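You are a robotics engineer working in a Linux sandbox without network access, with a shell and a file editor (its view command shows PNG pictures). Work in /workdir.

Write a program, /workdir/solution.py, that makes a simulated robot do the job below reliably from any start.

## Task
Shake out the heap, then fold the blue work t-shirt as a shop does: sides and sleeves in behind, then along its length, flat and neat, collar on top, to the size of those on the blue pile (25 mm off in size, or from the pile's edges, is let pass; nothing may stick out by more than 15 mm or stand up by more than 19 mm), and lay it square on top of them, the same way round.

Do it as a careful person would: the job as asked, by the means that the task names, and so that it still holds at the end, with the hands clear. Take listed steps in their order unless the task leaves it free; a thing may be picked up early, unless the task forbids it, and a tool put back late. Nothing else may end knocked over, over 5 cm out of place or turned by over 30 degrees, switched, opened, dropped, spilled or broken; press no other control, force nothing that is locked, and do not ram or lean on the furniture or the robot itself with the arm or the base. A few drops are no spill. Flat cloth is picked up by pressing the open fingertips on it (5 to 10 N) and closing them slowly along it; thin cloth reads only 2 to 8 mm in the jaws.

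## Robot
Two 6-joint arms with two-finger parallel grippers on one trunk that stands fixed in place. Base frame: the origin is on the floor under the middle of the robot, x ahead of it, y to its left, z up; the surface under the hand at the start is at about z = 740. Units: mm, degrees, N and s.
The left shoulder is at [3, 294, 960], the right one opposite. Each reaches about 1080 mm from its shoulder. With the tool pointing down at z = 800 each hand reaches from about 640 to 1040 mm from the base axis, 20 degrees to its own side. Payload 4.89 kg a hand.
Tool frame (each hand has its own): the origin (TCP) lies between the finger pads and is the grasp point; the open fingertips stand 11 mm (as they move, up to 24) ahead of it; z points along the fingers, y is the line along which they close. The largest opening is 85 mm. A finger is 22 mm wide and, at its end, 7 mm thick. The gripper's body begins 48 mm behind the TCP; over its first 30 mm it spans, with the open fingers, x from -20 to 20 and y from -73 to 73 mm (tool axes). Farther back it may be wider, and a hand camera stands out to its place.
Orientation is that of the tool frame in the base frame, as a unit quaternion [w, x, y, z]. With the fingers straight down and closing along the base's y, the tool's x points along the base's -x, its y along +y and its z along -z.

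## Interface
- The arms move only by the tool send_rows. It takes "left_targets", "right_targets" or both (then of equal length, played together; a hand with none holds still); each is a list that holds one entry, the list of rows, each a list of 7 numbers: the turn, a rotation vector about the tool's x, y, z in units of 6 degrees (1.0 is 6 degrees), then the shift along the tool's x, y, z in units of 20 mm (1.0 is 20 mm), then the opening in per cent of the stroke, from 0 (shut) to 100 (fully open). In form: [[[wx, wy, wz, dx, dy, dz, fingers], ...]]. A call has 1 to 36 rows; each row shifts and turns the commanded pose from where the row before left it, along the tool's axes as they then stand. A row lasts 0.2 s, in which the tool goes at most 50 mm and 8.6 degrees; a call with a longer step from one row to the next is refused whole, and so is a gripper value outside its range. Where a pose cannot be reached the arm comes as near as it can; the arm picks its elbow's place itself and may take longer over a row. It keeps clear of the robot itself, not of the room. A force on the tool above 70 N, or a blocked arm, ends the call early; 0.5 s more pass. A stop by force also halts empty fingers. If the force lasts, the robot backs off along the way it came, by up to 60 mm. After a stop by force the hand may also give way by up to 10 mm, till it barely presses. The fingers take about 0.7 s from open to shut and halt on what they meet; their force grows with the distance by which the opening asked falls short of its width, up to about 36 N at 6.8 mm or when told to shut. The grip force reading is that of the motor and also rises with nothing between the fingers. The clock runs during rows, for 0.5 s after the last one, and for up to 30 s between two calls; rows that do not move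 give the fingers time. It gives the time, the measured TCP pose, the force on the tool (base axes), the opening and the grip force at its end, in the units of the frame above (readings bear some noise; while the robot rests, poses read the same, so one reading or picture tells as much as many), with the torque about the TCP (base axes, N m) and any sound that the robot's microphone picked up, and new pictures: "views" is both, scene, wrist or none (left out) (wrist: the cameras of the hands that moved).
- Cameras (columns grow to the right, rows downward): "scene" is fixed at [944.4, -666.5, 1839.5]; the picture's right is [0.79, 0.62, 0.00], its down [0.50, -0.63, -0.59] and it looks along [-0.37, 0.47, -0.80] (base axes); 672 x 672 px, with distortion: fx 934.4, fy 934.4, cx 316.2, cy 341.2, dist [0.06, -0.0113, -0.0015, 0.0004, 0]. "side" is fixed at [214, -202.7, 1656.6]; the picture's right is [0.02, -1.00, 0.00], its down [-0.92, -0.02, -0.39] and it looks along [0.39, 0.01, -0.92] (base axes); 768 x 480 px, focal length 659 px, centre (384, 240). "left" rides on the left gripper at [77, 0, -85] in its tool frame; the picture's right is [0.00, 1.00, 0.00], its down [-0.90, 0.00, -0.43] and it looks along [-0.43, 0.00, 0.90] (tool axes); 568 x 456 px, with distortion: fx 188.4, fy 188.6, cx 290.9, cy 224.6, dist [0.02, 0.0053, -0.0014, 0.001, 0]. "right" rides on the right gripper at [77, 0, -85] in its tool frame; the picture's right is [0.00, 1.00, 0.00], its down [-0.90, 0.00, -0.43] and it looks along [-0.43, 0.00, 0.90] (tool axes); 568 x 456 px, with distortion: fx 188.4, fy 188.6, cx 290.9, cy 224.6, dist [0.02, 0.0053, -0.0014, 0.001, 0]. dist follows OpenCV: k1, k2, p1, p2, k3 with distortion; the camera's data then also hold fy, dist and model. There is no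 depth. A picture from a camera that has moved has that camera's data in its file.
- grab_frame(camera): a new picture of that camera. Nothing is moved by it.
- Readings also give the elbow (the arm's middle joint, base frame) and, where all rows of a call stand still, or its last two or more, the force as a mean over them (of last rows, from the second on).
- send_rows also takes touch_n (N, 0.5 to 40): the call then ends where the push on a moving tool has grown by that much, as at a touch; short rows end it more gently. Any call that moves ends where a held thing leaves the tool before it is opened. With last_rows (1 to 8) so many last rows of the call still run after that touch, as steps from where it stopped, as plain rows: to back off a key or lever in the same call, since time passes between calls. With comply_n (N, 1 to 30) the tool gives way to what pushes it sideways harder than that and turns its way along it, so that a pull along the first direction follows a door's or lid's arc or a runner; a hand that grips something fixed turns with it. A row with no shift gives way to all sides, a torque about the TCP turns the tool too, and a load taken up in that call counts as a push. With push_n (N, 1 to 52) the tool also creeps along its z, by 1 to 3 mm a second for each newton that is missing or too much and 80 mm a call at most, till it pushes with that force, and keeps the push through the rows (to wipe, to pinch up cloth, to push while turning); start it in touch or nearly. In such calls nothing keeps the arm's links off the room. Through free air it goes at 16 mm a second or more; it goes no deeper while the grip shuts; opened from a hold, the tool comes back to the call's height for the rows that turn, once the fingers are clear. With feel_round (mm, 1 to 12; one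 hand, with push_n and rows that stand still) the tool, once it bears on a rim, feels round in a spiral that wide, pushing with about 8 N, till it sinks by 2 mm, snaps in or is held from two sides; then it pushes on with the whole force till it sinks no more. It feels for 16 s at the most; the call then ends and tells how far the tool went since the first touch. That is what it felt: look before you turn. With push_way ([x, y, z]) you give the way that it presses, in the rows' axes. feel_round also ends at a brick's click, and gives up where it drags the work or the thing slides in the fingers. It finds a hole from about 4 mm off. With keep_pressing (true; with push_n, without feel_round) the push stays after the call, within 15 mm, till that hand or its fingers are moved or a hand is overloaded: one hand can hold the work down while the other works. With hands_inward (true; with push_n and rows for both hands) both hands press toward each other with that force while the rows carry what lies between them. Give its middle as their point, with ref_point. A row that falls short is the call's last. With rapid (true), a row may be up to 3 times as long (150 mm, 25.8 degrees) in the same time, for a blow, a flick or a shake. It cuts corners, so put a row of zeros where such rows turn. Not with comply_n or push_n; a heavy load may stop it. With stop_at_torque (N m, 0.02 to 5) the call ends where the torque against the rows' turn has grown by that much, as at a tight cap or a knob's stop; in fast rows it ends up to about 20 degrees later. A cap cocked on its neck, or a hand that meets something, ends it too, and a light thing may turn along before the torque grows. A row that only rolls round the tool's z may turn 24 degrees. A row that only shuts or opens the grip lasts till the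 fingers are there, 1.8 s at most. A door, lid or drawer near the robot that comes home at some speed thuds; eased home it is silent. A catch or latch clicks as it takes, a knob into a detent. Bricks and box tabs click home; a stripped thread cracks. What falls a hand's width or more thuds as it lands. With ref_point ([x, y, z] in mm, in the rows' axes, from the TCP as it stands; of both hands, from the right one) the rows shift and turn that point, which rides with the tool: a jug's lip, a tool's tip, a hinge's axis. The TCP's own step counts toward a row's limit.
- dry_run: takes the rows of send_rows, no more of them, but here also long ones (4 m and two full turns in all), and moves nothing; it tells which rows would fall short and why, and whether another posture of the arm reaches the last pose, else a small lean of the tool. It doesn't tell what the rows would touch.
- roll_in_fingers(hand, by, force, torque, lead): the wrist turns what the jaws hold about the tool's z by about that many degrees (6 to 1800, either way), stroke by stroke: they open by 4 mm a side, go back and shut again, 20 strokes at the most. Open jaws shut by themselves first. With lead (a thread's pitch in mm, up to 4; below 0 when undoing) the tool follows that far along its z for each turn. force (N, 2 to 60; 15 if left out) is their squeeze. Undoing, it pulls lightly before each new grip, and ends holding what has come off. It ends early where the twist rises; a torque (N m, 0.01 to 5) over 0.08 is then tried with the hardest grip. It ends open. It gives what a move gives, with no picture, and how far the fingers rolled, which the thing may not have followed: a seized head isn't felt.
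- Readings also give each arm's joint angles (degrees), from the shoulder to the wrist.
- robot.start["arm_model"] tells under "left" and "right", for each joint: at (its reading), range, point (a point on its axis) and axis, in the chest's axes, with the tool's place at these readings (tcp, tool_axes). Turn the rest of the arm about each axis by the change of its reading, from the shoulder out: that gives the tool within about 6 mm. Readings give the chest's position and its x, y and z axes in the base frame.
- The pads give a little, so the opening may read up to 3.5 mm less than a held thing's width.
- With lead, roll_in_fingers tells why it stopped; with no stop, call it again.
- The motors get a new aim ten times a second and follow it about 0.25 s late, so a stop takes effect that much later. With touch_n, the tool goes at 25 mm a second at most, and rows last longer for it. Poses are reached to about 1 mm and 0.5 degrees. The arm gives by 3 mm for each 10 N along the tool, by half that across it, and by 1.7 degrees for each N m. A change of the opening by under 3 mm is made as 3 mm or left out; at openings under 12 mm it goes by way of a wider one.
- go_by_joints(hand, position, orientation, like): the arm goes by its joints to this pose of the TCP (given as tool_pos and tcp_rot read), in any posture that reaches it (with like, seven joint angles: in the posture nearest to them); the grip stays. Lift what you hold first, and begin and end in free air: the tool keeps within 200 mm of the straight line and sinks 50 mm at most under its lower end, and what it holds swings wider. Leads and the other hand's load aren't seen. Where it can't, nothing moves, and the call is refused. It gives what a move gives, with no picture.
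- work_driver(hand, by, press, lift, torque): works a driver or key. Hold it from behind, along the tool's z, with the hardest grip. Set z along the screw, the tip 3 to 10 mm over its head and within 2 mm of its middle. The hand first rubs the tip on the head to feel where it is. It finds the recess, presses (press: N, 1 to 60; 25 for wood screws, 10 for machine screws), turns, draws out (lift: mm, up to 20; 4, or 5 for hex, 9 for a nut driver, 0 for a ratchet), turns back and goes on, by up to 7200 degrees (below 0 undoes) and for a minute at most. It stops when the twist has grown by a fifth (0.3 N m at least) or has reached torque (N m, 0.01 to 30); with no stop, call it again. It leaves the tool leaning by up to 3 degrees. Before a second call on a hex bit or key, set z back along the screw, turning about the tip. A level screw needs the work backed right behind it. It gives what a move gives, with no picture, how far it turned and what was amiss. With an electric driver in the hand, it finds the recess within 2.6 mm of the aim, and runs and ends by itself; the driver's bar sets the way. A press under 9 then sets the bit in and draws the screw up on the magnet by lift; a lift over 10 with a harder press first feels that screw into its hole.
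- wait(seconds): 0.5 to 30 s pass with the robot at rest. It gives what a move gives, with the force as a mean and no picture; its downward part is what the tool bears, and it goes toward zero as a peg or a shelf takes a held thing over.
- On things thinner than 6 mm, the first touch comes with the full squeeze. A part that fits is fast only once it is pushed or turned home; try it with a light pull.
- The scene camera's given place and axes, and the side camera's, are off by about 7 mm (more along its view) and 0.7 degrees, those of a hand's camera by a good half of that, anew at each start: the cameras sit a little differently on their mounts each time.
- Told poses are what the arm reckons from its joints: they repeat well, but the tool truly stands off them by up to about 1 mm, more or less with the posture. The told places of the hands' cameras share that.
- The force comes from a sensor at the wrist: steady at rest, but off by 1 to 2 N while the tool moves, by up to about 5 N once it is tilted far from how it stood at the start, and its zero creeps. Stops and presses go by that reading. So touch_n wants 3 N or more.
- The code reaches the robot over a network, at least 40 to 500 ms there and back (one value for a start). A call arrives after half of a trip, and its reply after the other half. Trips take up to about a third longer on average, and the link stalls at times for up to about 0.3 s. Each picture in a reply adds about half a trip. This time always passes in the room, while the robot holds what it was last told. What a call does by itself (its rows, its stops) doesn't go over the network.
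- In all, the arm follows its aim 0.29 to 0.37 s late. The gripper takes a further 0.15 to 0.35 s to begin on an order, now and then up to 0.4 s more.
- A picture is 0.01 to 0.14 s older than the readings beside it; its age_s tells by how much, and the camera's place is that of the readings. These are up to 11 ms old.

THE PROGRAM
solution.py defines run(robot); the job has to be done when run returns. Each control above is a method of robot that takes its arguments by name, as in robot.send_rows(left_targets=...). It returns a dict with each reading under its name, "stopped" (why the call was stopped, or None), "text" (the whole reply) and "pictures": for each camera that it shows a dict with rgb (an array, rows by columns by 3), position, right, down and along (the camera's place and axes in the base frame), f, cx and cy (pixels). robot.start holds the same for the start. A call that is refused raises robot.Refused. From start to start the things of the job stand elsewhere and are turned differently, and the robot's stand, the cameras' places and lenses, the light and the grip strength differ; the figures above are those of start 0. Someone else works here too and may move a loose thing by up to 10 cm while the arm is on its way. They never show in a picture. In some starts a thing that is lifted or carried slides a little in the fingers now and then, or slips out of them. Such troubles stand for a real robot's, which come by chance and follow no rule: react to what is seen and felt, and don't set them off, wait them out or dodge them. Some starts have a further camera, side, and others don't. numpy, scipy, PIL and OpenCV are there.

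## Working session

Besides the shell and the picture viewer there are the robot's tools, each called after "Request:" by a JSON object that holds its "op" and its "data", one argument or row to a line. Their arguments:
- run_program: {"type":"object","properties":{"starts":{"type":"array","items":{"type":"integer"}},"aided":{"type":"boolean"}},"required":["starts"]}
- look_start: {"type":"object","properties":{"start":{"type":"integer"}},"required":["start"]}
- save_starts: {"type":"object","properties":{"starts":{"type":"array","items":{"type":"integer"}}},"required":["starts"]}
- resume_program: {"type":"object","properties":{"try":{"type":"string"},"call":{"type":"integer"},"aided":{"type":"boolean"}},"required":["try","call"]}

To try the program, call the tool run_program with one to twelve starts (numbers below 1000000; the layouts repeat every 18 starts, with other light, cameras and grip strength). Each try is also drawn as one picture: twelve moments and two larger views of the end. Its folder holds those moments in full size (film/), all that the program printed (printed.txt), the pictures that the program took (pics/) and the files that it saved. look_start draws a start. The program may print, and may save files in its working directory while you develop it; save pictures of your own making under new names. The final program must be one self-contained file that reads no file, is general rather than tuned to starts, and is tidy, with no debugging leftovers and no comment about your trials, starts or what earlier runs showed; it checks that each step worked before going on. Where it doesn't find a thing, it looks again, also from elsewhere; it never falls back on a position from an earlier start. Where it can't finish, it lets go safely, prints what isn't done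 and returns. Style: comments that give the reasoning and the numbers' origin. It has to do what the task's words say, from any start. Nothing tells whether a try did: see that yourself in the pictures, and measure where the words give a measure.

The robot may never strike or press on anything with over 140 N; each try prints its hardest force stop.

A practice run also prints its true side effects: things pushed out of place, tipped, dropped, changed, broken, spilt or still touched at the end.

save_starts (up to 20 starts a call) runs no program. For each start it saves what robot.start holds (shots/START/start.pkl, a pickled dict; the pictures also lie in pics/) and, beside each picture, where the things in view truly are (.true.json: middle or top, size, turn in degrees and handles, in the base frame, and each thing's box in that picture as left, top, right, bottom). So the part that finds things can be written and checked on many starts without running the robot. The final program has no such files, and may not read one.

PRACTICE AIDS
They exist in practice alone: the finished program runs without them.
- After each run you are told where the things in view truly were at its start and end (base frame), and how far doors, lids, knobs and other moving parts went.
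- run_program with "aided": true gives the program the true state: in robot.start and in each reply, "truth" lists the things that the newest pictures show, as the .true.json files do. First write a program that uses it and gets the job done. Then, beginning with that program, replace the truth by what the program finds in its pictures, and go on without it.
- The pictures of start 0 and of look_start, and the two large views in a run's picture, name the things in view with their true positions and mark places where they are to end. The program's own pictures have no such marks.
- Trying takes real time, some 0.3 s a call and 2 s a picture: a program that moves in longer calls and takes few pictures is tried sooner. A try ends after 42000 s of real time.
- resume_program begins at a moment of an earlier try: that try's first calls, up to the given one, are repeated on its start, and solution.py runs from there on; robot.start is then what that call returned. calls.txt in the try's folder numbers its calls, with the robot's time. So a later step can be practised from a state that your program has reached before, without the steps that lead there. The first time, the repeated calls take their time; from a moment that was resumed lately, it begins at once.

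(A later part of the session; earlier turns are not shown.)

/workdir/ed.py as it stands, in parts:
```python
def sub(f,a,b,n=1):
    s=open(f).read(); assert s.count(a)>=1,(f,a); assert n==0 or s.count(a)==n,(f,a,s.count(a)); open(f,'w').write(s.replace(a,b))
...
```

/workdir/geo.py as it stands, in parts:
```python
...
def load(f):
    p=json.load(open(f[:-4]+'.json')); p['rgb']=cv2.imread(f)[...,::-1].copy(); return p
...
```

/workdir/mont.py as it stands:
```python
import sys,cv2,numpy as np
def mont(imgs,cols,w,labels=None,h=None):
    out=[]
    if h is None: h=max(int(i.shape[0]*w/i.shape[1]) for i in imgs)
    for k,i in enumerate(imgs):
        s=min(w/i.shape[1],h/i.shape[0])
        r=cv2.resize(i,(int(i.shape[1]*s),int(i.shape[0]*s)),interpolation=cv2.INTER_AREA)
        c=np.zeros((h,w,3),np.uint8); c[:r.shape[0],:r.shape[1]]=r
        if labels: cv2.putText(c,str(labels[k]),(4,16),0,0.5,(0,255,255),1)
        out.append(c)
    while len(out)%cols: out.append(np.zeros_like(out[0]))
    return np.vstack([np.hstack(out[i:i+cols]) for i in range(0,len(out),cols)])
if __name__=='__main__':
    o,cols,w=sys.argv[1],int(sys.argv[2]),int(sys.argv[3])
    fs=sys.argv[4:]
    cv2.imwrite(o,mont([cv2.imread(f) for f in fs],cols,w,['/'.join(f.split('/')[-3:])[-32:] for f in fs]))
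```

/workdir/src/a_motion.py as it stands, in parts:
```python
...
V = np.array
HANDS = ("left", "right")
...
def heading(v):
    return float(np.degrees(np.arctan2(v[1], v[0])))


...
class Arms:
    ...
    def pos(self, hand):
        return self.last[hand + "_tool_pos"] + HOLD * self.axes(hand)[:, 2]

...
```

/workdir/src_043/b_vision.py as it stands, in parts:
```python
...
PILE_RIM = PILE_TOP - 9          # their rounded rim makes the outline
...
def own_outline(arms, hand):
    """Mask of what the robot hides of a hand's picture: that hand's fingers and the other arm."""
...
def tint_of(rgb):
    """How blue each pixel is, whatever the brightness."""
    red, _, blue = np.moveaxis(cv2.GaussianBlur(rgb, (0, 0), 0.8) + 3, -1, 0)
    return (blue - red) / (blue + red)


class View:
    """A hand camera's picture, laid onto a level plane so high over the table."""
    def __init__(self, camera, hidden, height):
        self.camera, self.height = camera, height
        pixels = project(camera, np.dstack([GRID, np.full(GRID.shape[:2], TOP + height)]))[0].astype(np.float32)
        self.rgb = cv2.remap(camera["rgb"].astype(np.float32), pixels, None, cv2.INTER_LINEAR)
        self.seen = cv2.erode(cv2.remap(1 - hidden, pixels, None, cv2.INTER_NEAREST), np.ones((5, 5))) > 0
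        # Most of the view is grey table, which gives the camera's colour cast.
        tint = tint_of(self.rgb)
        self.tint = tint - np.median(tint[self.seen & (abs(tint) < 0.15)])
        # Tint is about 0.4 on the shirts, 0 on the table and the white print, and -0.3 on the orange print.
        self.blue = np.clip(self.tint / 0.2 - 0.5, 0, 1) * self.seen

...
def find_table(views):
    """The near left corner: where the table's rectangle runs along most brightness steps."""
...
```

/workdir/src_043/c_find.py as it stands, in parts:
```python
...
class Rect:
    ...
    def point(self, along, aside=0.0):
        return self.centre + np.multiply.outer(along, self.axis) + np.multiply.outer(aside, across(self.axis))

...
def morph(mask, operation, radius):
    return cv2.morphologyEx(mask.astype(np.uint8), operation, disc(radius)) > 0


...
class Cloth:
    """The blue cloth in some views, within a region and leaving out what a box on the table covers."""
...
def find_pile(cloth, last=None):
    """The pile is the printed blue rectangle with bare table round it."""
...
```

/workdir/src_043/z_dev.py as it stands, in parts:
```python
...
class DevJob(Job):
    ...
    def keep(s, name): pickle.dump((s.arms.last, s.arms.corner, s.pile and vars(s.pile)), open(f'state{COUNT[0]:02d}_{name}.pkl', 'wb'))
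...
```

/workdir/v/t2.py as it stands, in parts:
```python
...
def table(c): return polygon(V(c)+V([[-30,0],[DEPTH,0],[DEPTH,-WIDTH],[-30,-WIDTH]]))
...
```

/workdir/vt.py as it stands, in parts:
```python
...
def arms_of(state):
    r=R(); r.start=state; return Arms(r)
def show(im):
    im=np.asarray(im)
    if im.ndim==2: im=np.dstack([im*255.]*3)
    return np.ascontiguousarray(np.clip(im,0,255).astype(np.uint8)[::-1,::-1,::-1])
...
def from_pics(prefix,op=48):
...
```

```bash
cd /workdir; cat v/fin.py; LAST=1 C=4 W=420 python v/fin.py 043 144 145 147 149 150 151 152 153 158 159 161
```

```text
# usage: fin.py runs [starts] -> v/e.png; LAST=1 only the last check of each try; BAD=1 only flagged ones
import sys,os; sys.path.insert(0,'/workdir')
from vt import *
from v.t2 import PIL,TAB,table
from v.end import norm,ortho,elev
ims=[];lab=[]
for d in sorted(sum([glob.glob(f'/workdir/runs/{r}_start*') for r in sys.argv[1].split(',')],[])):
    st=int(d.split('start')[1]); name=d.split('/')[-1]
    if sys.argv[2:] and str(st) not in sys.argv[2:]: continue
    J=[(os.path.basename(f)[:-5].split('_'),json.load(open(f))) for f in sorted(glob.glob(d+'/pics/*.json'))]
    J=[(n[0],n[1],j) for n,j in J if n[1] in HANDS]
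    p=PIL[st%18]; P=Rect(V(p[:2])-9*towards(p[2]+90),towards(p[2]+90),345,276); reg=table(TAB[st%18]); res=[]
    for i,(a,b) in enumerate(zip(J,J[1:])):
        if a[1]==b[1]=='right' and abs(a[2]['position'][2]-b[2]['position'][2])<8 and a[2]['position'][2]>1150 and V(a[2]['right'])@V(b[2]['right'])<-.99:
            def cl(h):
                out=[]
                for x in (a,b):
                    A=from_pics(f'{name}/pics/{x[0]}',85); out.append(Cloth([View(A.last['pictures']['right'],own_outline(A,'right'),h)],reg))
                return out,A.last['pictures']['right']
            if int(a[0])<22 and i<20 and not any(x[2]['position'][2]<1080 for x in J[:i]):
                r=[find_pile(c,P) for c in cl(PILE_RIM)[0]]; P=Rect((r[0].centre+r[1].centre)/2,r[0].axis+r[1].axis,345,276); continue
            cs,cam=cl(PILE_TOP+14)
            ext=np.mean([np.percentile(P.local(c.points),(0,100),axis=0) for c in cs],0)-(7,0); pc=[c.print_centre(c.mask) for c in cs]
            im=norm(ortho(cam,P.point(7),heading(P.axis),53)); cv2.rectangle(im,(200-143,215-186),(200+143,215+186),(0,255,255),1); pk=None
            k=[x for x in J[i+2:i+4] if x[2]['position'][2]<840]
            if k:
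                sc=geo.load(f'{d}/pics/{k[0][0]}_{k[0][1]}.png'); pk=peak_height(sc,P); im=np.vstack([im,elev(sc,P.centre)])
            res.append((im,f'{st}.{a[0]}',f"along {ext[:,0].round()} aside {ext[:,1].round()} width {np.ptp(ext[:,1]):.0f} bulge {[round(bulge(c,P)) for c in cs]} print {None if any(x is None for x in pc) else P.local(np.mean(pc,0)).round()} peak {pk} pile off {(P.point(7)-p[:2]).round()} {heading(P.axis)-p[2]-90:.1f}"))
    for im,l,t in res[-1:] if os.environ.get('LAST') else res: ims.append(im); lab.append(l); print(l,t)
H=max(len(i) for i in ims); ims=[np.vstack([i,np.zeros((H-len(i),400,3),np.uint8)]) for i in ims]
cv2.imwrite('/workdir/v/e.png',mont(ims,min(len(ims),int(os.environ.get('C',4))),int(os.environ.get('W',400)),lab))
144.227 along [-184.  189.] aside [-164.  140.] width 305 bulge [3, 3] print [-63.  -1.] peak 37.0 pile off [-0. -0.] -0.1
145.072 along [-189.  201.] aside [-140.  163.] width 303 bulge [8, 9] print [-63.   8.] peak 39.0 pile off [0. 1.] 0.1
147.072 along [-198.  180.] aside [-153.  152.] width 305 bulge [4, 4] print [-74.  -8.] peak 37.0 pile off [-1. -1.] -0.1
149.072 along [-192.  191.] aside [-147.  148.] width 294 bulge [8, 7] print [-66.   2.] peak 33.0 pile off [-1.  1.] 0.2
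150.085 along [-188.  203.] aside [-144.  157.] width 300 bulge [3, 3] print [-54.   6.] peak 37.0 pile off [ 0. -0.] -0.0
151.097 along [-192.  198.] aside [-156.  149.] width 305 bulge [7, 7] print [-60.  -5.] peak 40.0 pile off [-41.  -8.] 16.1
152.239 along [-181.  198.] aside [-144.  147.] width 291 bulge [3, 5] print [-49.   1.] peak 45.0 pile off [-1. -0.] -0.2
153.072 along [-189.  190.] aside [-141.  144.] width 285 bulge [4, 4] print [-66.   2.] peak 44.0 pile off [-2. -3.] -0.5
158.084 along [-188.  200.] aside [-153.  156.] width 309 bulge [9, 9] print [-61.  12.] peak 37.0 pile off [-2. -1.] -0.0
159.085 along [-196.  193.] aside [-144.  156.] width 300 bulge [4, 4] print [-72.   8.] peak 38.0 pile off [-2. -1.] 0.3
161.083 along [-189.  203.] aside [-139.  155.] width 294 bulge [3, 3] print [-63.  14.] peak 38.0 pile off [-1. -1.] 0.0
```

View /workdir/v/e.png

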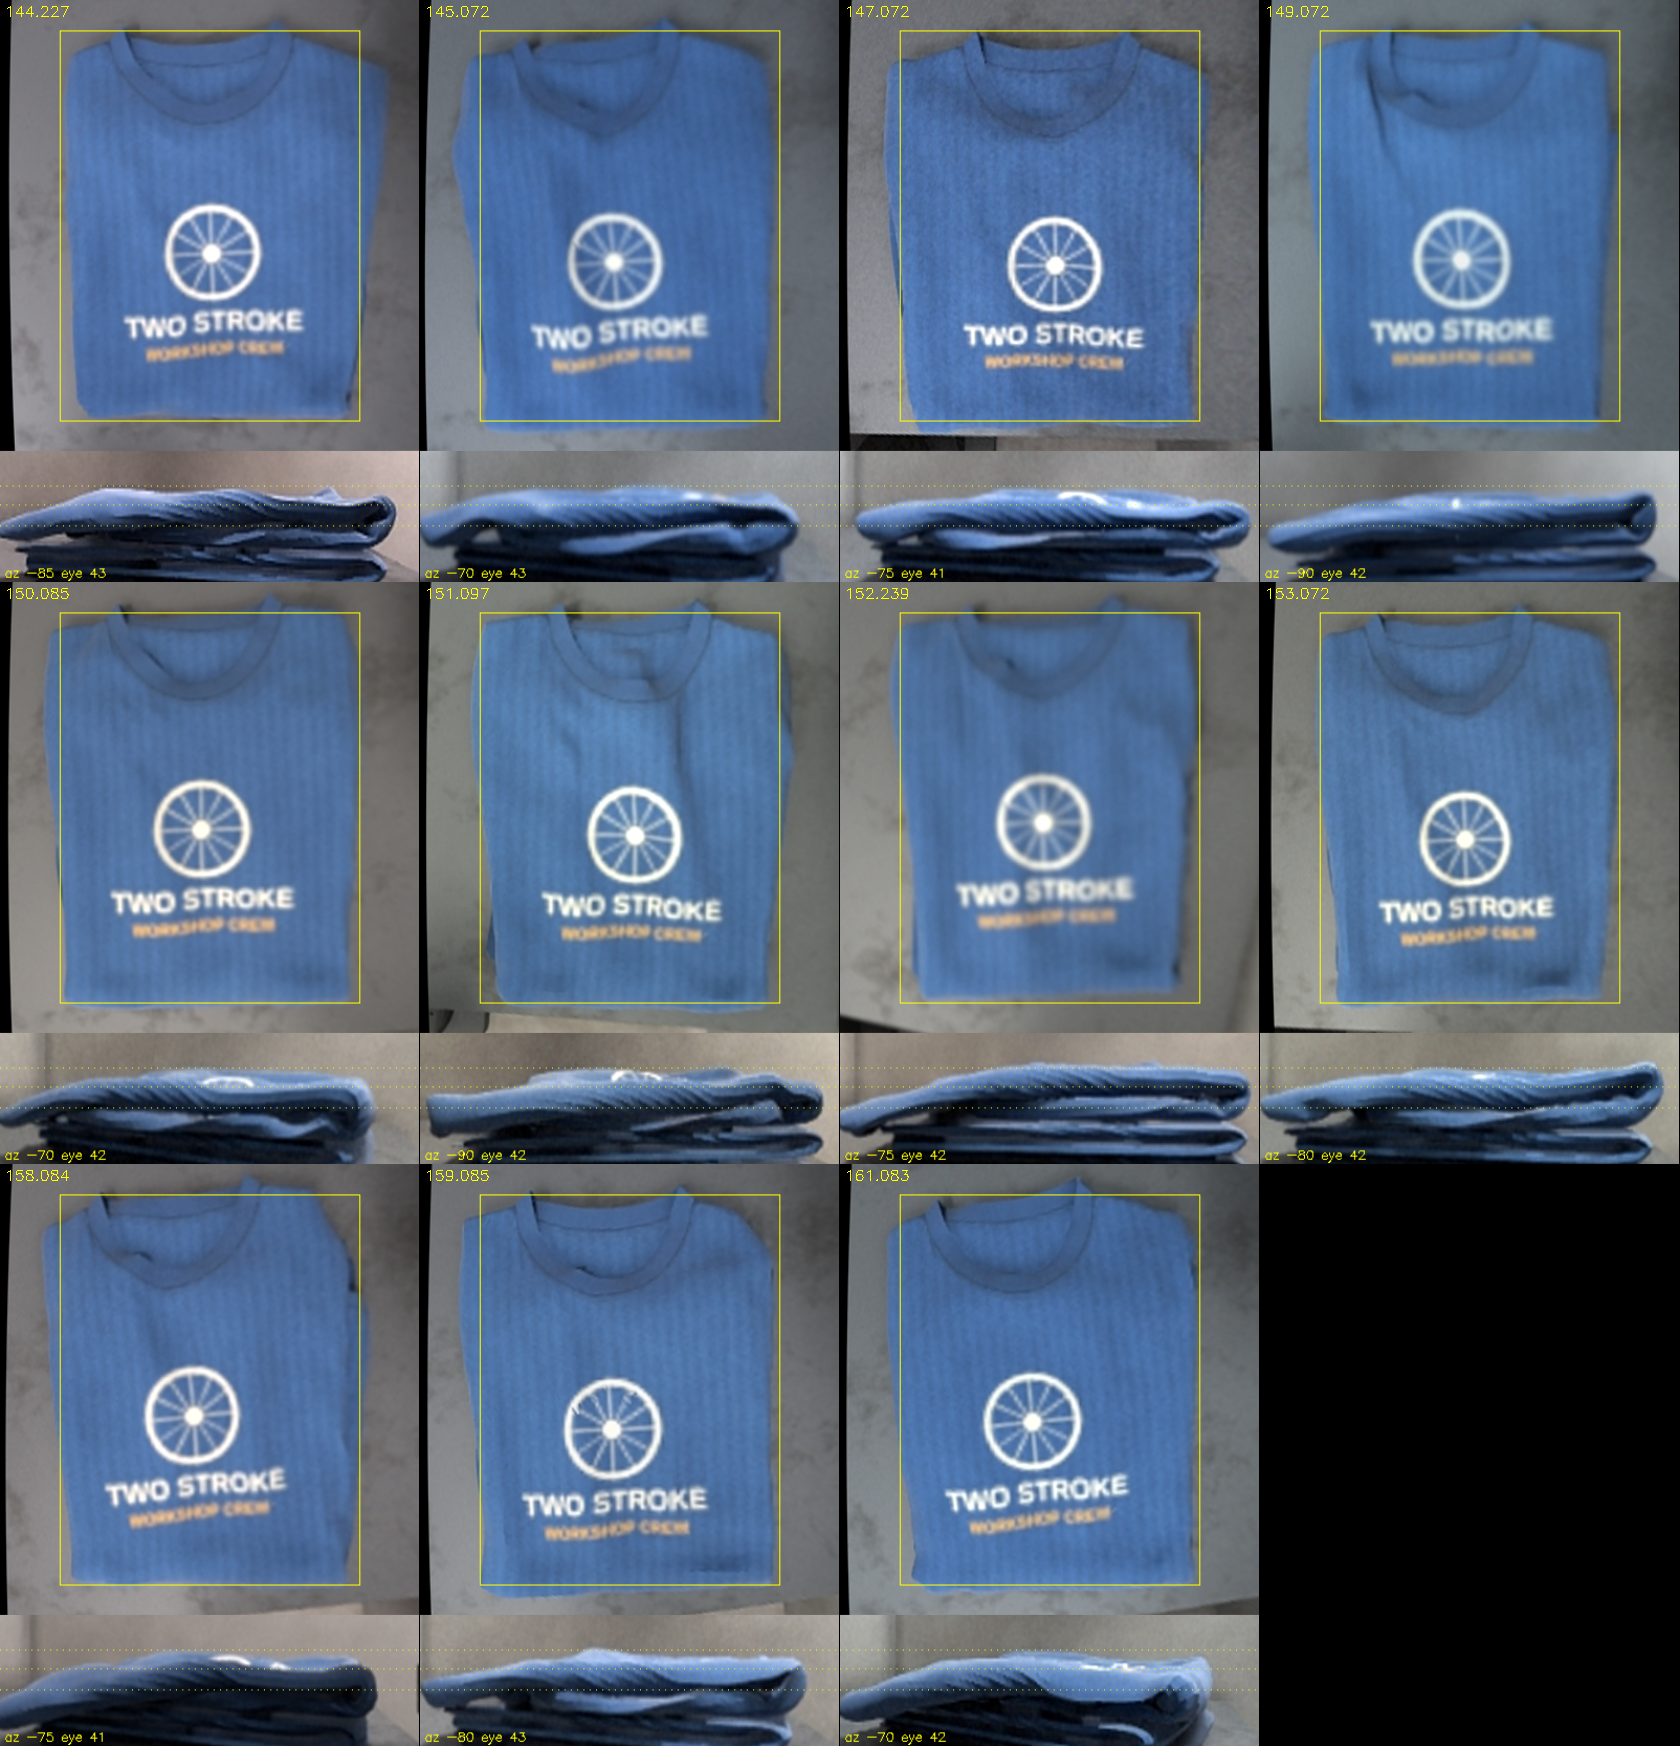

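```bash
cd /workdir; cat > v/col2.py <<'E'
import sys,os; sys.path.insert(0,'/workdir')
from vt import *
from v.t2 import PIL,TAB,table
np.set_printoptions(precision=3)
for name in sys.argv[1:]:
  st=int(name.split('start')[1])
  for h in HANDS:
    r=[];w=[]
    for f in sorted(glob.glob(f'/workdir/runs/{name}/pics/*_{h}.json'))[:22]:
        A=from_pics(f'{name}/pics/{os.path.basename(f)[:3]}',50); cam=A.last['pictures'][h]
        v=View(cam,own_outline(A,h),3); t=tint_of(v.rgb)[v.seen&table(TAB[st%18])]
        r.append(np.median(t[t<np.percentile(t,15)+.15]) if len(t) else np.nan); w.append(np.median(tint_of(cam['rgb'].astype(np.float32))))
    print(name,h,(V(r)*100).round().astype(int)); print('      whole picture',(V(w)*100).round().astype(int))
E
python v/col2.py 043_start154 043_start149 043_start151 042_start128; ls shots | wc -l; ls shots | tr '\n' ' '
```

```text
043_start154 left [-16 -16 -16 -16 -16 -16 -16 -16 -16 -16 -16 -16 -16 -16 -16 -16 -16 -16 -16 -16 -16 -16]
      whole picture [-19 -19 -18 -18 -18 -18 -18 -18 -18 -18 -18 -18 -18 -18 -18 -18 -18 -18 -18 -18 -18 -18]
043_start154 right [1 1 1 1 1 1 1 1 1 1 1 1 1 1 1 1 1 1 1 1 1 1]
      whole picture [ 0 -1 -1  0 -1 -1 -1 -1 -1 -1 -1 -1 -1 -1 -1 -1 -1 -1 -1 -1 -1 -1]
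043_start149 left [5 5 5 5 5 5 5 5 5 5 5 5 5 5]
      whole picture [5 3 3 4 5 3 4 6 4 3 4 5 3 3]
043_start149 right [7 7 7 7 7 7 7 7 7 7 7 7 7 7 7 7 7 7 7]
      whole picture [ 7  4  5  6  5  5  6  7  6  5  7  5  7  5 11  5  6  5  4]
043_start151 left [-4 -4 -4 -4 -4 -4 -4 -4 -4 -4 -4 -5 -4 -4 -4 -4]
      whole picture [-4 -6 -6 -6 -6 -6 -4 -6 -6 -4 -5 -7 -6 -4 -6 -6]
043_start151 right [-1 -1 -1 -1 -1 -1 -1 -1 -1 -1 -1 -1 -1 -1 -1 -1 -1 -1 -1 -1 -1 -1]
      whole picture [-2 -3 -3 -2 -3 -3 -2 -3 -3 -2 -3 -3 -3 -1 -2 -1 -2 -3 -1 -3  0 -3]
042_start128 left [ 9  9  9  9  9  9 10  9  9  9  9  9  9  9]
      whole picture [ 9  9  9  9 10  9  9 10  9 10  9 11  9  8]
042_start128 right [7 7 7 7 7 7 7 7 7 7 7 7 7 7 7 7 7 7 7 7 7]
      whole picture [ 7  6  6  6  6  6  6  7  6  9  7  6  7  6  7  6 10  6  6  6  5]
18
0 1 10 11 12 13 14 15 16 17 2 3 4 5 6 7 8 9 
```

Request:
{"op": "save_starts", "data": {
  "starts": [1000,1001,1002,1003,1004,1005,1006,1007,1008,1009,1010,1011,1012,1013,1014,1015,1016,1017,1018,1019]
}}

```text
shots/1000: start.pkl, pics/000_scene.true.json, pics/000_right.true.json, pics/000_left.true.json, pics/000_side.true.json
shots/1001: start.pkl, pics/000_scene.true.json, pics/000_right.true.json, pics/000_left.true.json, pics/000_side.true.json
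shots/1002: start.pkl, pics/000_scene.true.json, pics/000_right.true.json, pics/000_left.true.json, pics/000_side.true.json
shots/1003: start.pkl, pics/000_scene.true.json, pics/000_right.true.json, pics/000_left.true.json, pics/000_side.true.json
shots/1004: start.pkl, pics/000_scene.true.json, pics/000_right.true.json, pics/000_left.true.json, pics/000_side.true.json
shots/1005: start.pkl, pics/000_scene.true.json, pics/000_right.true.json, pics/000_left.true.json, pics/000_side.true.json
shots/1006: start.pkl, pics/000_scene.true.json, pics/000_right.true.json, pics/000_left.true.json, pics/000_side.true.json
shots/1007: start.pkl, pics/000_scene.true.json, pics/000_right.true.json, pics/000_left.true.json, pics/000_side.true.json
shots/1008: start.pkl, pics/000_scene.true.json, pics/000_right.true.json, pics/000_left.true.json, pics/000_side.true.json
shots/1009: start.pkl, pics/000_scene.true.json, pics/000_right.true.json, pics/000_left.true.json, pics/000_side.true.json
shots/1010: start.pkl, pics/000_scene.true.json, pics/000_right.true.json, pics/000_left.true.json, pics/000_side.true.json
shots/1011: start.pkl, pics/000_scene.true.json, pics/000_right.true.json, pics/000_left.true.json, pics/000_side.true.json
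shots/1012: start.pkl, pics/000_scene.true.json, pics/000_right.true.json, pics/000_left.true.json, pics/000_side.true.json
shots/1013: start.pkl, pics/000_scene.true.json, pics/000_right.true.json, pics/000_left.true.json, pics/000_side.true.json
shots/1014: start.pkl, pics/000_scene.true.json, pics/000_right.true.json, pics/000_left.true.json, pics/000_side.true.json
shots/1015: start.pkl, pics/000_scene.true.json, pics/000_right.true.json, pics/000_left.true.json, pics/000_side.true.json
shots/1016: start.pkl, pics/000_scene.true.json, pics/000_right.true.json, pics/000_left.true.json, pics/000_side.true.json
shots/1017: start.pkl, pics/000_scene.true.json, pics/000_right.true.json, pics/000_left.true.json, pics/000_side.true.json
shots/1018: start.pkl, pics/000_scene.true.json, pics/000_right.true.json, pics/000_left.true.json, pics/000_side.true.json
shots/1019: start.pkl, pics/000_scene.true.json, pics/000_right.true.json, pics/000_left.true.json, pics/000_side.true.json
```

```bash
cd /workdir; cat > v/col3.py <<'E'
import sys,os; sys.path.insert(0,'/workdir')
from vt import *
from v.t2 import PIL,TAB,table
np.set_printoptions(precision=3); o=[]
for d in sorted(glob.glob('/workdir/runs/04[23]_start*')):
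  name=os.path.basename(d); st=int(name.split('start')[1])
  for h in HANDS:
    A=from_pics(f'{name}/pics/001',50); v=View(A.last['pictures'][h],own_outline(A,h),3); a=np.median(tint_of(v.rgb)[v.seen&table(TAB[st%18])])
    for f in sorted(glob.glob(f'{d}/pics/*_{h}.png')):
        t=tint_of(cv2.imread(f)[...,::-1].astype(np.float32)); o.append(np.percentile(t,(20,30,40,50))-a)
print(len(o)); print(np.percentile(o,(0,1,50,99,100),axis=0))
o=[]
for f in sorted(glob.glob('/workdir/shots/1???/pics/000_[lr]*.png')):
    im=cv2.imread(f)[...,::-1].astype(np.float32); o.append((np.median(tint_of(im)),im.mean()))
print(np.sort(V(o),0)[[0,1,2,-3,-2,-1]])
E
python v/col3.py
```

```text
1292
[[-0.097 -0.081 -0.067 -0.049]
 [-0.089 -0.075 -0.064 -0.045]
 [-0.032 -0.027 -0.023 -0.018]
 [-0.005 -0.001  0.003  0.036]
 [-0.003  0.     0.017  0.084]]
[[ -0.118  58.464]
 [ -0.084  60.806]
 [ -0.059  61.948]
 [  0.041  94.548]
 [  0.051  94.942]
 [  0.083 100.978]]
```

Request:
{"op": "save_starts", "data": {
  "starts": [1020,1021,1022,1023,1024,1025,1026,1027,1028,1029,1030,1031,1032,1033,1034,1035,1036,1037,1038,1039]
}}

```text
shots/1020: start.pkl, pics/000_scene.true.json, pics/000_right.true.json, pics/000_left.true.json, pics/000_side.true.json
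shots/1021: start.pkl, pics/000_scene.true.json, pics/000_right.true.json, pics/000_left.true.json, pics/000_side.true.json
shots/1022: start.pkl, pics/000_scene.true.json, pics/000_right.true.json, pics/000_left.true.json, pics/000_side.true.json
shots/1023: start.pkl, pics/000_scene.true.json, pics/000_right.true.json, pics/000_left.true.json, pics/000_side.true.json
shots/1024: start.pkl, pics/000_scene.true.json, pics/000_right.true.json, pics/000_left.true.json, pics/000_side.true.json
shots/1025: start.pkl, pics/000_scene.true.json, pics/000_right.true.json, pics/000_left.true.json, pics/000_side.true.json
shots/1026: start.pkl, pics/000_scene.true.json, pics/000_right.true.json, pics/000_left.true.json, pics/000_side.true.json
shots/1027: start.pkl, pics/000_scene.true.json, pics/000_right.true.json, pics/000_left.true.json, pics/000_side.true.json
shots/1028: start.pkl, pics/000_scene.true.json, pics/000_right.true.json, pics/000_left.true.json, pics/000_side.true.json
shots/1029: start.pkl, pics/000_scene.true.json, pics/000_right.true.json, pics/000_left.true.json, pics/000_side.true.json
shots/1030: start.pkl, pics/000_scene.true.json, pics/000_right.true.json, pics/000_left.true.json, pics/000_side.true.json
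shots/1031: start.pkl, pics/000_scene.true.json, pics/000_right.true.json, pics/000_left.true.json, pics/000_side.true.json
shots/1032: start.pkl, pics/000_scene.true.json, pics/000_right.true.json, pics/000_left.true.json, pics/000_side.true.json
shots/1033: start.pkl, pics/000_scene.true.json, pics/000_right.true.json, pics/000_left.true.json, pics/000_side.true.json
shots/1034: start.pkl, pics/000_scene.true.json, pics/000_right.true.json, pics/000_left.true.json, pics/000_side.true.json
shots/1035: start.pkl, pics/000_scene.true.json, pics/000_right.true.json, pics/000_left.true.json, pics/000_side.true.json
shots/1036: start.pkl, pics/000_scene.true.json, pics/000_right.true.json, pics/000_left.true.json, pics/000_side.true.json
shots/1037: start.pkl, pics/000_scene.true.json, pics/000_right.true.json, pics/000_left.true.json, pics/000_side.true.json
shots/1038: start.pkl, pics/000_scene.true.json, pics/000_right.true.json, pics/000_left.true.json, pics/000_side.true.json
shots/1039: start.pkl, pics/000_scene.true.json, pics/000_right.true.json, pics/000_left.true.json, pics/000_side.true.json
```

Request:
{"op": "save_starts", "data": {
  "starts": [1040,1041,1042,1043,1044,1045,1046,1047,1048,1049,1050,1051,1052,1053,1054,1055,1056,1057,1058,1059]
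}}

```text
shots/1040: start.pkl, pics/000_scene.true.json, pics/000_right.true.json, pics/000_left.true.json, pics/000_side.true.json
shots/1041: start.pkl, pics/000_scene.true.json, pics/000_right.true.json, pics/000_left.true.json, pics/000_side.true.json
shots/1042: start.pkl, pics/000_scene.true.json, pics/000_right.true.json, pics/000_left.true.json, pics/000_side.true.json
shots/1043: start.pkl, pics/000_scene.true.json, pics/000_right.true.json, pics/000_left.true.json, pics/000_side.true.json
shots/1044: start.pkl, pics/000_scene.true.json, pics/000_right.true.json, pics/000_left.true.json, pics/000_side.true.json
shots/1045: start.pkl, pics/000_scene.true.json, pics/000_right.true.json, pics/000_left.true.json, pics/000_side.true.json
shots/1046: start.pkl, pics/000_scene.true.json, pics/000_right.true.json, pics/000_left.true.json, pics/000_side.true.json
shots/1047: start.pkl, pics/000_scene.true.json, pics/000_right.true.json, pics/000_left.true.json, pics/000_side.true.json
shots/1048: start.pkl, pics/000_scene.true.json, pics/000_right.true.json, pics/000_left.true.json, pics/000_side.true.json
shots/1049: start.pkl, pics/000_scene.true.json, pics/000_right.true.json, pics/000_left.true.json, pics/000_side.true.json
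shots/1050: start.pkl, pics/000_scene.true.json, pics/000_right.true.json, pics/000_left.true.json, pics/000_side.true.json
shots/1051: start.pkl, pics/000_scene.true.json, pics/000_right.true.json, pics/000_left.true.json, pics/000_side.true.json
shots/1052: start.pkl, pics/000_scene.true.json, pics/000_right.true.json, pics/000_left.true.json, pics/000_side.true.json
shots/1053: start.pkl, pics/000_scene.true.json, pics/000_right.true.json, pics/000_left.true.json, pics/000_side.true.json
shots/1054: start.pkl, pics/000_scene.true.json, pics/000_right.true.json, pics/000_left.true.json, pics/000_side.true.json
shots/1055: start.pkl, pics/000_scene.true.json, pics/000_right.true.json, pics/000_left.true.json, pics/000_side.true.json
shots/1056: start.pkl, pics/000_scene.true.json, pics/000_right.true.json, pics/000_left.true.json, pics/000_side.true.json
shots/1057: start.pkl, pics/000_scene.true.json, pics/000_right.true.json, pics/000_left.true.json, pics/000_side.true.json
shots/1058: start.pkl, pics/000_scene.true.json, pics/000_right.true.json, pics/000_left.true.json, pics/000_side.true.json
shots/1059: start.pkl, pics/000_scene.true.json, pics/000_right.true.json, pics/000_left.true.json, pics/000_side.true.json
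```

Request:
{"op": "save_starts", "data": {
  "starts": [1060,1061,1062,1063,1064,1065,1066,1067,1068,1069,1070,1071,1072,1073,1074,1075,1076,1077,1078,1079]
}}

```text
shots/1060: start.pkl, pics/000_scene.true.json, pics/000_right.true.json, pics/000_left.true.json, pics/000_side.true.json
shots/1061: start.pkl, pics/000_scene.true.json, pics/000_right.true.json, pics/000_left.true.json, pics/000_side.true.json
shots/1062: start.pkl, pics/000_scene.true.json, pics/000_right.true.json, pics/000_left.true.json, pics/000_side.true.json
shots/1063: start.pkl, pics/000_scene.true.json, pics/000_right.true.json, pics/000_left.true.json, pics/000_side.true.json
shots/1064: start.pkl, pics/000_scene.true.json, pics/000_right.true.json, pics/000_left.true.json, pics/000_side.true.json
shots/1065: start.pkl, pics/000_scene.true.json, pics/000_right.true.json, pics/000_left.true.json, pics/000_side.true.json
shots/1066: start.pkl, pics/000_scene.true.json, pics/000_right.true.json, pics/000_left.true.json, pics/000_side.true.json
shots/1067: start.pkl, pics/000_scene.true.json, pics/000_right.true.json, pics/000_left.true.json, pics/000_side.true.json
shots/1068: start.pkl, pics/000_scene.true.json, pics/000_right.true.json, pics/000_left.true.json, pics/000_side.true.json
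shots/1069: start.pkl, pics/000_scene.true.json, pics/000_right.true.json, pics/000_left.true.json, pics/000_side.true.json
shots/1070: start.pkl, pics/000_scene.true.json, pics/000_right.true.json, pics/000_left.true.json, pics/000_side.true.json
shots/1071: start.pkl, pics/000_scene.true.json, pics/000_right.true.json, pics/000_left.true.json, pics/000_side.true.json
shots/1072: start.pkl, pics/000_scene.true.json, pics/000_right.true.json, pics/000_left.true.json, pics/000_side.true.json
shots/1073: start.pkl, pics/000_scene.true.json, pics/000_right.true.json, pics/000_left.true.json, pics/000_side.true.json
shots/1074: start.pkl, pics/000_scene.true.json, pics/000_right.true.json, pics/000_left.true.json, pics/000_side.true.json
shots/1075: start.pkl, pics/000_scene.true.json, pics/000_right.true.json, pics/000_left.true.json, pics/000_side.true.json
shots/1076: start.pkl, pics/000_scene.true.json, pics/000_right.true.json, pics/000_left.true.json, pics/000_side.true.json
shots/1077: start.pkl, pics/000_scene.true.json, pics/000_right.true.json, pics/000_left.true.json, pics/000_side.true.json
shots/1078: start.pkl, pics/000_scene.true.json, pics/000_right.true.json, pics/000_left.true.json, pics/000_side.true.json
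shots/1079: start.pkl, pics/000_scene.true.json, pics/000_right.true.json, pics/000_left.true.json, pics/000_side.true.json
```

```bash
cd /workdir; cat ed.py; python - <<'E'
from ed import *
sub(B,'''        # Most of the view is grey table, which gives the camera's colour cast.
        tint = tint_of(self.rgb)
        self.tint = tint - np.median(tint[self.seen & (abs(tint) < 0.15)])
''','''        # Gripper, walls and table are grey and fill most of any picture, which gives the camera's colour cast
        # roughly; what is about as grey on the map then gives the table's own tint.
        tint, cast = tint_of(self.rgb), np.median(tint_of(picture))
        self.tint = tint - np.median(tint[self.seen & (abs(tint - cast) < 0.15)])
''')
sub(B,'''        self.rgb = cv2.remap(camera["rgb"].astype(np.float32), pixels, None, cv2.INTER_LINEAR)
        self.seen''','''        picture = camera["rgb"].astype(np.float32)
        self.rgb = cv2.remap(picture, pixels, None, cv2.INTER_LINEAR)
        self.seen''')
E
cat > v/st80.py <<'E'
import sys,os; sys.path.insert(0,'/workdir')
from vt import *
from v.t2 import PIL,TAB,table
np.set_printoptions(precision=3); o=[]; err=[]; keep={}
for f in sorted(glob.glob('/workdir/shots/1???/start.pkl')):
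    st=int(f.split('/')[-2]); A=arms_of(pickle.load(open(f,'rb'))); vs=[View(A.last['pictures'][h],own_outline(A,h),0) for h in HANDS]
    err.append((st,find_table(vs)[1]-TAB[st%18][1]))
    for h,v in zip(HANDS,vs):
        T=table(TAB[st%18])&v.seen; b=morph(T&(v.blue>.5),cv2.MORPH_ERODE,8); g=morph(T&(v.blue<.5),cv2.MORPH_ERODE,40); im=v.camera['rgb'].astype(np.float32)
        o.append((st,h=='left',np.median(tint_of(im)),np.median(v.tint[b]),np.std(v.tint[g]),np.median(v.rgb[g]),(im.min(2)>250).mean())); keep[st,h=='left']=(v.camera['rgb'],(v.blue*255).astype(np.uint8))
err=V(err); print('left edge error',np.percentile(err[:,1],(0,5,50,95,100)), err[abs(err[:,1])>15])
o=V(o); print(np.nanpercentile(o[:,2:],(0,5,50,95,100),axis=0)); ims=[];lab=[]
for c,fn in ((2,np.nanargmin),(2,np.nanargmax),(3,np.nanargmin),(4,np.nanargmax),(5,np.nanargmin),(5,np.nanargmax)):
    r=o[fn(o[:,c])]; a,b=keep[int(r[0]),bool(r[1])]; ims+=[np.ascontiguousarray(a[...,::-1]),show(b/255)]; lab+=[f'{int(r[0])} {c} {r[c]:.2f}','']
cv2.imwrite('v/a.png',mont(ims,4,400,lab))
E
python v/st80.py; python v/ov.py 043_start154 | head -3; python v/st80.py >/dev/null
```

```text
def sub(f,a,b,n=1):
    s=open(f).read(); assert s.count(a)>=1,(f,a); assert n==0 or s.count(a)==n,(f,a,s.count(a)); open(f,'w').write(s.replace(a,b))
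def between(f,a,b,new):
    s=open(f).read(); i=s.index(a); j=s.index(b,i); open(f,'w').write(s[:i]+new+s[j:])
A='/workdir/src/a_motion.py'; B='/workdir/src/b_vision.py'; C='/workdir/src/c_find.py'; D='/workdir/src/d_job.py'; Z='/workdir/src/z_dev.py'
left edge error [-20.   -11.15  -1.    12.    41.  ] [[1003.  -16.]
 [1021.  -20.]
 [1026.   16.]
 [1054.   41.]
 [1068.  -18.]]
[[ -0.148   0.299   0.003  60.264   0.   ]
 [ -0.069   0.312   0.004  78.368   0.   ]
 [ -0.006   0.352   0.005  98.447   0.   ]
 [  0.053   0.392   0.007 126.4     0.   ]
 [  0.091   0.399   0.01  149.406   0.002]]
corner [318. 490.] (326, 493)
002 35 hem False 122 18 33 [133, 202, 63, 0] strip False flat False
011 37 hem False 165 15 44 [202, 201, 41, 0] strip False flat False
```

View /workdir/v/a.png

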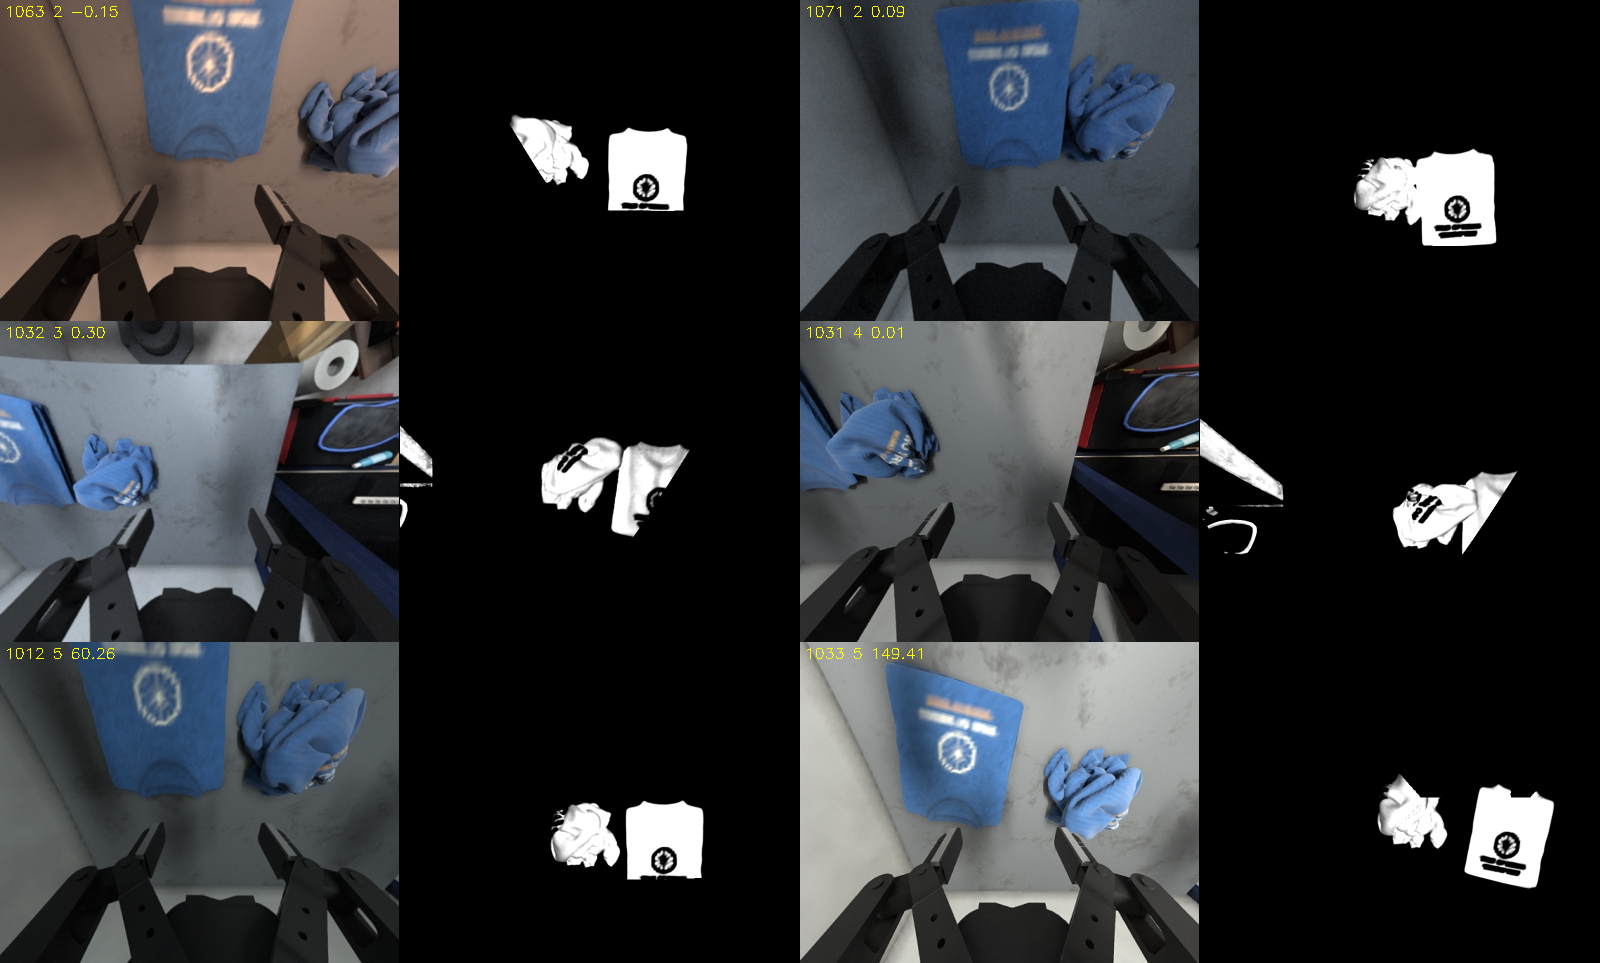

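```bash
cd /workdir; cat > v/st96.py <<'E'
import sys,os; sys.path.insert(0,'/workdir')
from vt import *
from v.t2 import PIL,TAB,table
out=[];done=set()
for d in sorted(glob.glob('/workdir/runs/0*_start*'))[::-1]:
    name=os.path.basename(d)
    try: st=int(name.split('start')[1])
    except: continue
    if sys.argv[1:] and name[:3] not in sys.argv[1:]: continue
    if st in done or not all(os.path.exists(f'{d}/pics/00{n}_{h}.json') for n in (1,2) for h in HANDS): continue
    A=from_pics(name+'/pics/001',50); B=from_pics(name+'/pics/002',50)
    if min(X.pos(h)[2] for h in HANDS for X in (A,B))<1200: continue
    done.add(st); p=PIL[st%18]
    c=find_table([View(A.last['pictures'][h],own_outline(A,h),0) for h in HANDS])
    P=find_pile(Cloth([View(B.last['pictures']['right'],own_outline(B,'right'),PILE_RIM)],table(c)))
    if not P: print(name,'no pile'); continue
    cl=Cloth([View(B.last['pictures'][h],own_outline(B,h),3) for h in HANDS],table(c),P)
    out.append((st,*(c-TAB[st%18]),*(P.point(7)-p[:2]),heading(P.axis)-p[2]-90,cl.area/1000))
o=V(out); print(len(o)); print(np.percentile(o[:,1:],(0,5,50,95,100),axis=0)); print(o[abs(o[:,1:3]).max(1)>16])
E
python v/st96.py; cat src/z_dev.py
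```

```text
48
[[-10.  -14.  -15.7 -10.4  -1.9  30.6]
 [ -9.  -10.7 -12.2  -8.   -1.6  32.6]
 [ -2.   -4.   -5.7  -2.1  -0.8  37.1]
 [  5.3  12.3   1.9   1.5  -0.2  39.3]
 [ 10.   14.    4.7   6.8   0.3  39.7]]
[]


# ======== development hooks
import os, time, traceback, pickle, re
np.set_printoptions(precision=1, suppress=True, linewidth=200)
def log(*a):
    with open('log.txt', 'a') as f: print(*a, file=f)
class DevArms(Arms):
    def plan(s, legs, turn):
        t0 = time.process_time(); tr, g = super().plan(legs, turn); s.tr = tr; cpu = round(time.process_time() - t0, 1)
        log('  -- rows', len(next(iter(tr.values()))), {k: round(float(v)) for k, v in g.items()}, 'lean', {h: round(float(np.degrees(np.arccos(min(1, min(-x[1][2, 2] for x in v)))))) for h, v in tr.items()}, 'cpu', cpu)
        if g['room'] < 25:
            for h, v in tr.items():
                b, r, _ = arm_shape(h, V([x[0] for x in v]), V([x[1] for x in v])); q = b - V([*s.corner, 0.])
                d = V([np.linalg.norm(np.maximum(np.maximum(lo - q, q - hi), 0), axis=2) - r for lo, hi in ROOM]); k, i, j = np.unravel_index(d.argmin(), d.shape)
                if d.min() < 25: log('     NEAR', h, 'back right rack shelf brL brR bike'.split()[k], 'row', i, 'ball', j, round(d.min()), q[i, j])
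        if os.environ.get('TRACE'):
            for h, v in tr.items(): log('     ', h, ' '.join(f'{np.degrees(np.arccos(min(1,-x[1][2, 2]))):.0f}@{heading(x[1][:, 2]):.0f}' for x in v[::3] + v[-1:]))
        return tr, g
    def note(s, t):
        r = s.last; s.calls = getattr(s, 'calls', 0) + 1
        log('     real', round(time.time() - t), 'clock', r['clock'], r['stopped'] or '', [l for l in r['text'].split('\n') if re.search('reach|leant|sound|left the', l)] or '')
        for h in HANDS: log('     ', h, s.pos(h) - V([*s.corner, TOP]), 'err', s.pos(h) - s.tr[h][-1][0] if h in s.tr else '', 'F', r[h + '_force'], 'w', r[h + '_gripper_width'], r[h + '_grasp_force'])
        for o in r.get('truth') or []:
            if o['name'] == 'blue work t-shirt': log('      truth', (V(o['own_corners']) - V([*s.corner, TOP])).astype(int).tolist(), 'neck', V(o['neck']) - V([*s.corner, TOP]), 'open', o['lies_open'], 'top', o['top_z'] - TOP)
    def move(s, *legs, **kw):
        t = time.time(); r = super().move(*legs, **kw); s.note(t); return r
    def send(s, *a, **kw):
        t = time.time(); super().send(*a, **kw); log('  -- send', kw); s.note(t)
COUNT, PEAK, _peak = [0], [0], peak_height
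def peak_height(*a): PEAK[0] = _peak(*a); return PEAK[0]
def snap(job, cloth, name, marks=(), rects=(), views=None):
    COUNT[0] += 1
    vs = views or cloth.dev_views
    w = V([v.seen + 0.02 for v in vs])[..., None]
    im = np.ascontiguousarray((V([v.rgb for v in vs]) * w).sum(0) / w.sum(0) * (0.6 + 0.6 * cloth.seen[..., None]))
    im[cloth.mask ^ morph(cloth.mask, cv2.MORPH_ERODE, 2)] = (255, 0, 0)
    for r in [job.pile, *rects]:
        if r: cv2.polylines(im, [np.round(cell(r.corners())).astype(np.int32)], True, (255, 255, 0), 1)
    for m in marks: cv2.circle(im, tuple(int(round(v)) for v in cell(m)), 3, (0, 255, 0), -1)
    (c0, r0), (c1, r1) = cell(job.spot(-60, -1120)).astype(int), cell(job.spot(820, 50)).astype(int)
    cv2.imwrite(f'look{COUNT[0]:02d}_{name}.png', np.clip(im[max(r0, 0):r1, max(c0, 0):c1], 0, 255).astype(np.uint8)[::-1, ::-1, ::-1])
_init = Cloth.__init__
def _keep(s, views, *a, **k): _init(s, views, *a, **k); s.dev_views = views
Cloth.__init__ = _keep
class DevJob(Job):
    def __init__(s, robot):
        super().__init__(robot); s.arms = DevArms(robot)
    def keep(s, name): pickle.dump((s.arms.last, s.arms.corner, s.pile and vars(s.pile)), open(f'state{COUNT[0]:02d}_{name}.pkl', 'wb'))
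    def overview(s, *a):
        c = super().overview(*a)
        if c is None: log('OVERVIEW nothing loose', s.cloth.area); return c
        hem = find_hem(c) if c.area else None
        strip = c.area and find_strip(c); body = c.area > 266000 and find_flat(c)
        snap(s, c, 'over', hem or (), [r for r in (strip, body) if r]); s.keep('over')
        log('OVERVIEW', COUNT[0], 'corner', s.arms.corner, 'pile', s.pile.centre, round(heading(s.pile.axis), 1), round(s.pile.length), round(s.pile.width), 'area', c.area, 'hem', hem, *[(n, r.centre - s.arms.corner, round(heading(r.axis), 1), round(r.width)) for n, r in (('strip', strip), ('body', body)) if r])
        return c
    def flaws(s):
        log('===== flaws'); COUNT[0] += 1; go = s.go; names = ['end', 'end2', 'side']
        def spy(*a, **k):
            go(*a, **k)
            if k.get('look'): s.arms.last['hand'] = min(HANDS, key=lambda h: s.arms.pos(h)[2]); s.keep(names.pop(0))
        s.go = spy
        try: r = super().flaws()
        finally: del s.go
        log('FLAWS', r, PEAK[0]); STEPS.append(f'peak {PEAK[0]:.0f} {r}'); return r if globals().get('REDO', 1) else []
    def loose_cloth(s, hands=HANDS, needed=True):
        c = super().loose_cloth(hands, needed)
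        if len(hands) == 2: return c
        snap(s, c, 'loose', find_hem(c) or ()); s.keep('loose'); log('LOOSE', COUNT[0], c.area, find_hem(c)); return c
    def pinch(s, points, axes, *a, **k):
        log('PINCH', {h: (p - s.arms.corner, round(axes[h])) for h, p in points.items()}); super().pinch(points, axes, *a, **k)
    def hover(s, grips, *a, **k):
        log('HOVER', {h: (g[0] - s.arms.corner, round(g[1])) for h, g in grips.items()}); r = super().hover(grips, *a, **k); s.keep('hover'); return r
for _n in ('spread', 'shake_and_lay', 'lay_flat', 'fold_sides', 'fold_length', 'put_down', 'nudge_pile', 'take_off'):
    def _wrap(n):
        def f(s, *a):
            log('=====', n, time.strftime('%T')); STEPS.append(n[:1] + n.partition('_')[2][:1]); return getattr(Job, n)(s, *a)
        return f
    setattr(DevJob, _n, _wrap(_n))
STEPS = []
def peek(job, name):
    pics = {c: job.robot.grab_frame(camera=c)['pictures'][c] for c in ('scene', 'left', 'right')}
    COUNT[0] += 1; pickle.dump((job.arms.last, pics), open(f'peek{COUNT[0]:02d}_{name}.pkl', 'wb'))
    o = [o for o in job.arms.last.get('truth') or [] if o['name'] == 'blue work t-shirt']
    m, a, sp = job.grip_line(); G = Rect(m, towards(a - 90), 0, 0)
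    if o: print(name, 'span', round(sp), 'F', job.arms.force('right')[:2], 'neck', G.local(V(o[0]['neck'][:2])).round(), round(o[0]['neck'][2] - job.arms.pos('left')[2]))
_run, _Job = run, Job
def run(robot):
    G = globals(); G['start'] = start = int(re.search(r'start(\d+)', os.getcwd()).group(1))
    exec(VARIANTS, G)
    job = G.get('JOB', DevJob)(robot)
    try:
        if robot.start['clock'] > 0:
            import glob
            _, job.arms.corner, pile = pickle.load(open(sorted(glob.glob(f"/workdir/runs/{G['SRC']}_start{start}/state*_over.pkl"))[-1], 'rb'))
            job.pile = Rect(**pile); job.table = polygon(job.spot(0, 0) + V([[-30, 0], [DEPTH, 0], [DEPTH, -WIDTH], [-30, -WIDTH]]))
        if 'experiment' in G: G['experiment'](job)
        else:
            r = job.work(); job.let_go()
            if r: print(r)
    except Exception:
        log(traceback.format_exc()); print(traceback.format_exc()[-300:])
    print(*STEPS)
```

```bash
cd /workdir; C=4 W=420 python v/fin.py 042,043 144 152 134; cat runs/043_start1{44,50,52,58,59,61}/printed.txt | cut -c1-160
```

```text
134.083 along [-191.  196.] aside [-156.  153.] width 309 bulge [5, 6] print [-71.  -3.] peak None pile off [-0. -2.] -0.0
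134.157 along [-192.  198.] aside [-154.  156.] width 309 bulge [5, 5] print [-70.   6.] peak None pile off [-0. -2.] -0.0
134.227 along [-190.  194.] aside [-145.  154.] width 300 bulge [3, 3] print [-70.   6.] peak 52.0 pile off [-0. -2.] -0.0
134.296 along [-190.  198.] aside [-156.  152.] width 309 bulge [3, 5] print [-70.   6.] peak 50.0 pile off [-0. -2.] -0.0
144.084 along [-186.  219.] aside [-153.  131.] width 284 bulge [5, 4] print [-68.   4.] peak None pile off [-0. -0.] -0.1
144.227 along [-184.  189.] aside [-164.  140.] width 305 bulge [3, 3] print [-63.  -1.] peak 37.0 pile off [-0. -0.] -0.1
152.085 along [-181.  200.] aside [-142.  144.] width 286 bulge [3, 5] print [-48.   1.] peak 48.0 pile off [-1. -0.] -0.2
152.239 along [-181.  198.] aside [-144.  147.] width 291 bulge [3, 5] print [-49.   1.] peak 45.0 pile off [-1. -0.] -0.2
Folding it anew: it hangs over the pile's edge.
The shirt lies folded on the pile.
The shirt lies folded on the pile.
Folding it anew: it does not lie flat on the pile.
The shirt lies folded on the pile.
The shirt lies folded on the pile.
The shirt lies folded on the pile.
The shirt lies folded on the pile.
```

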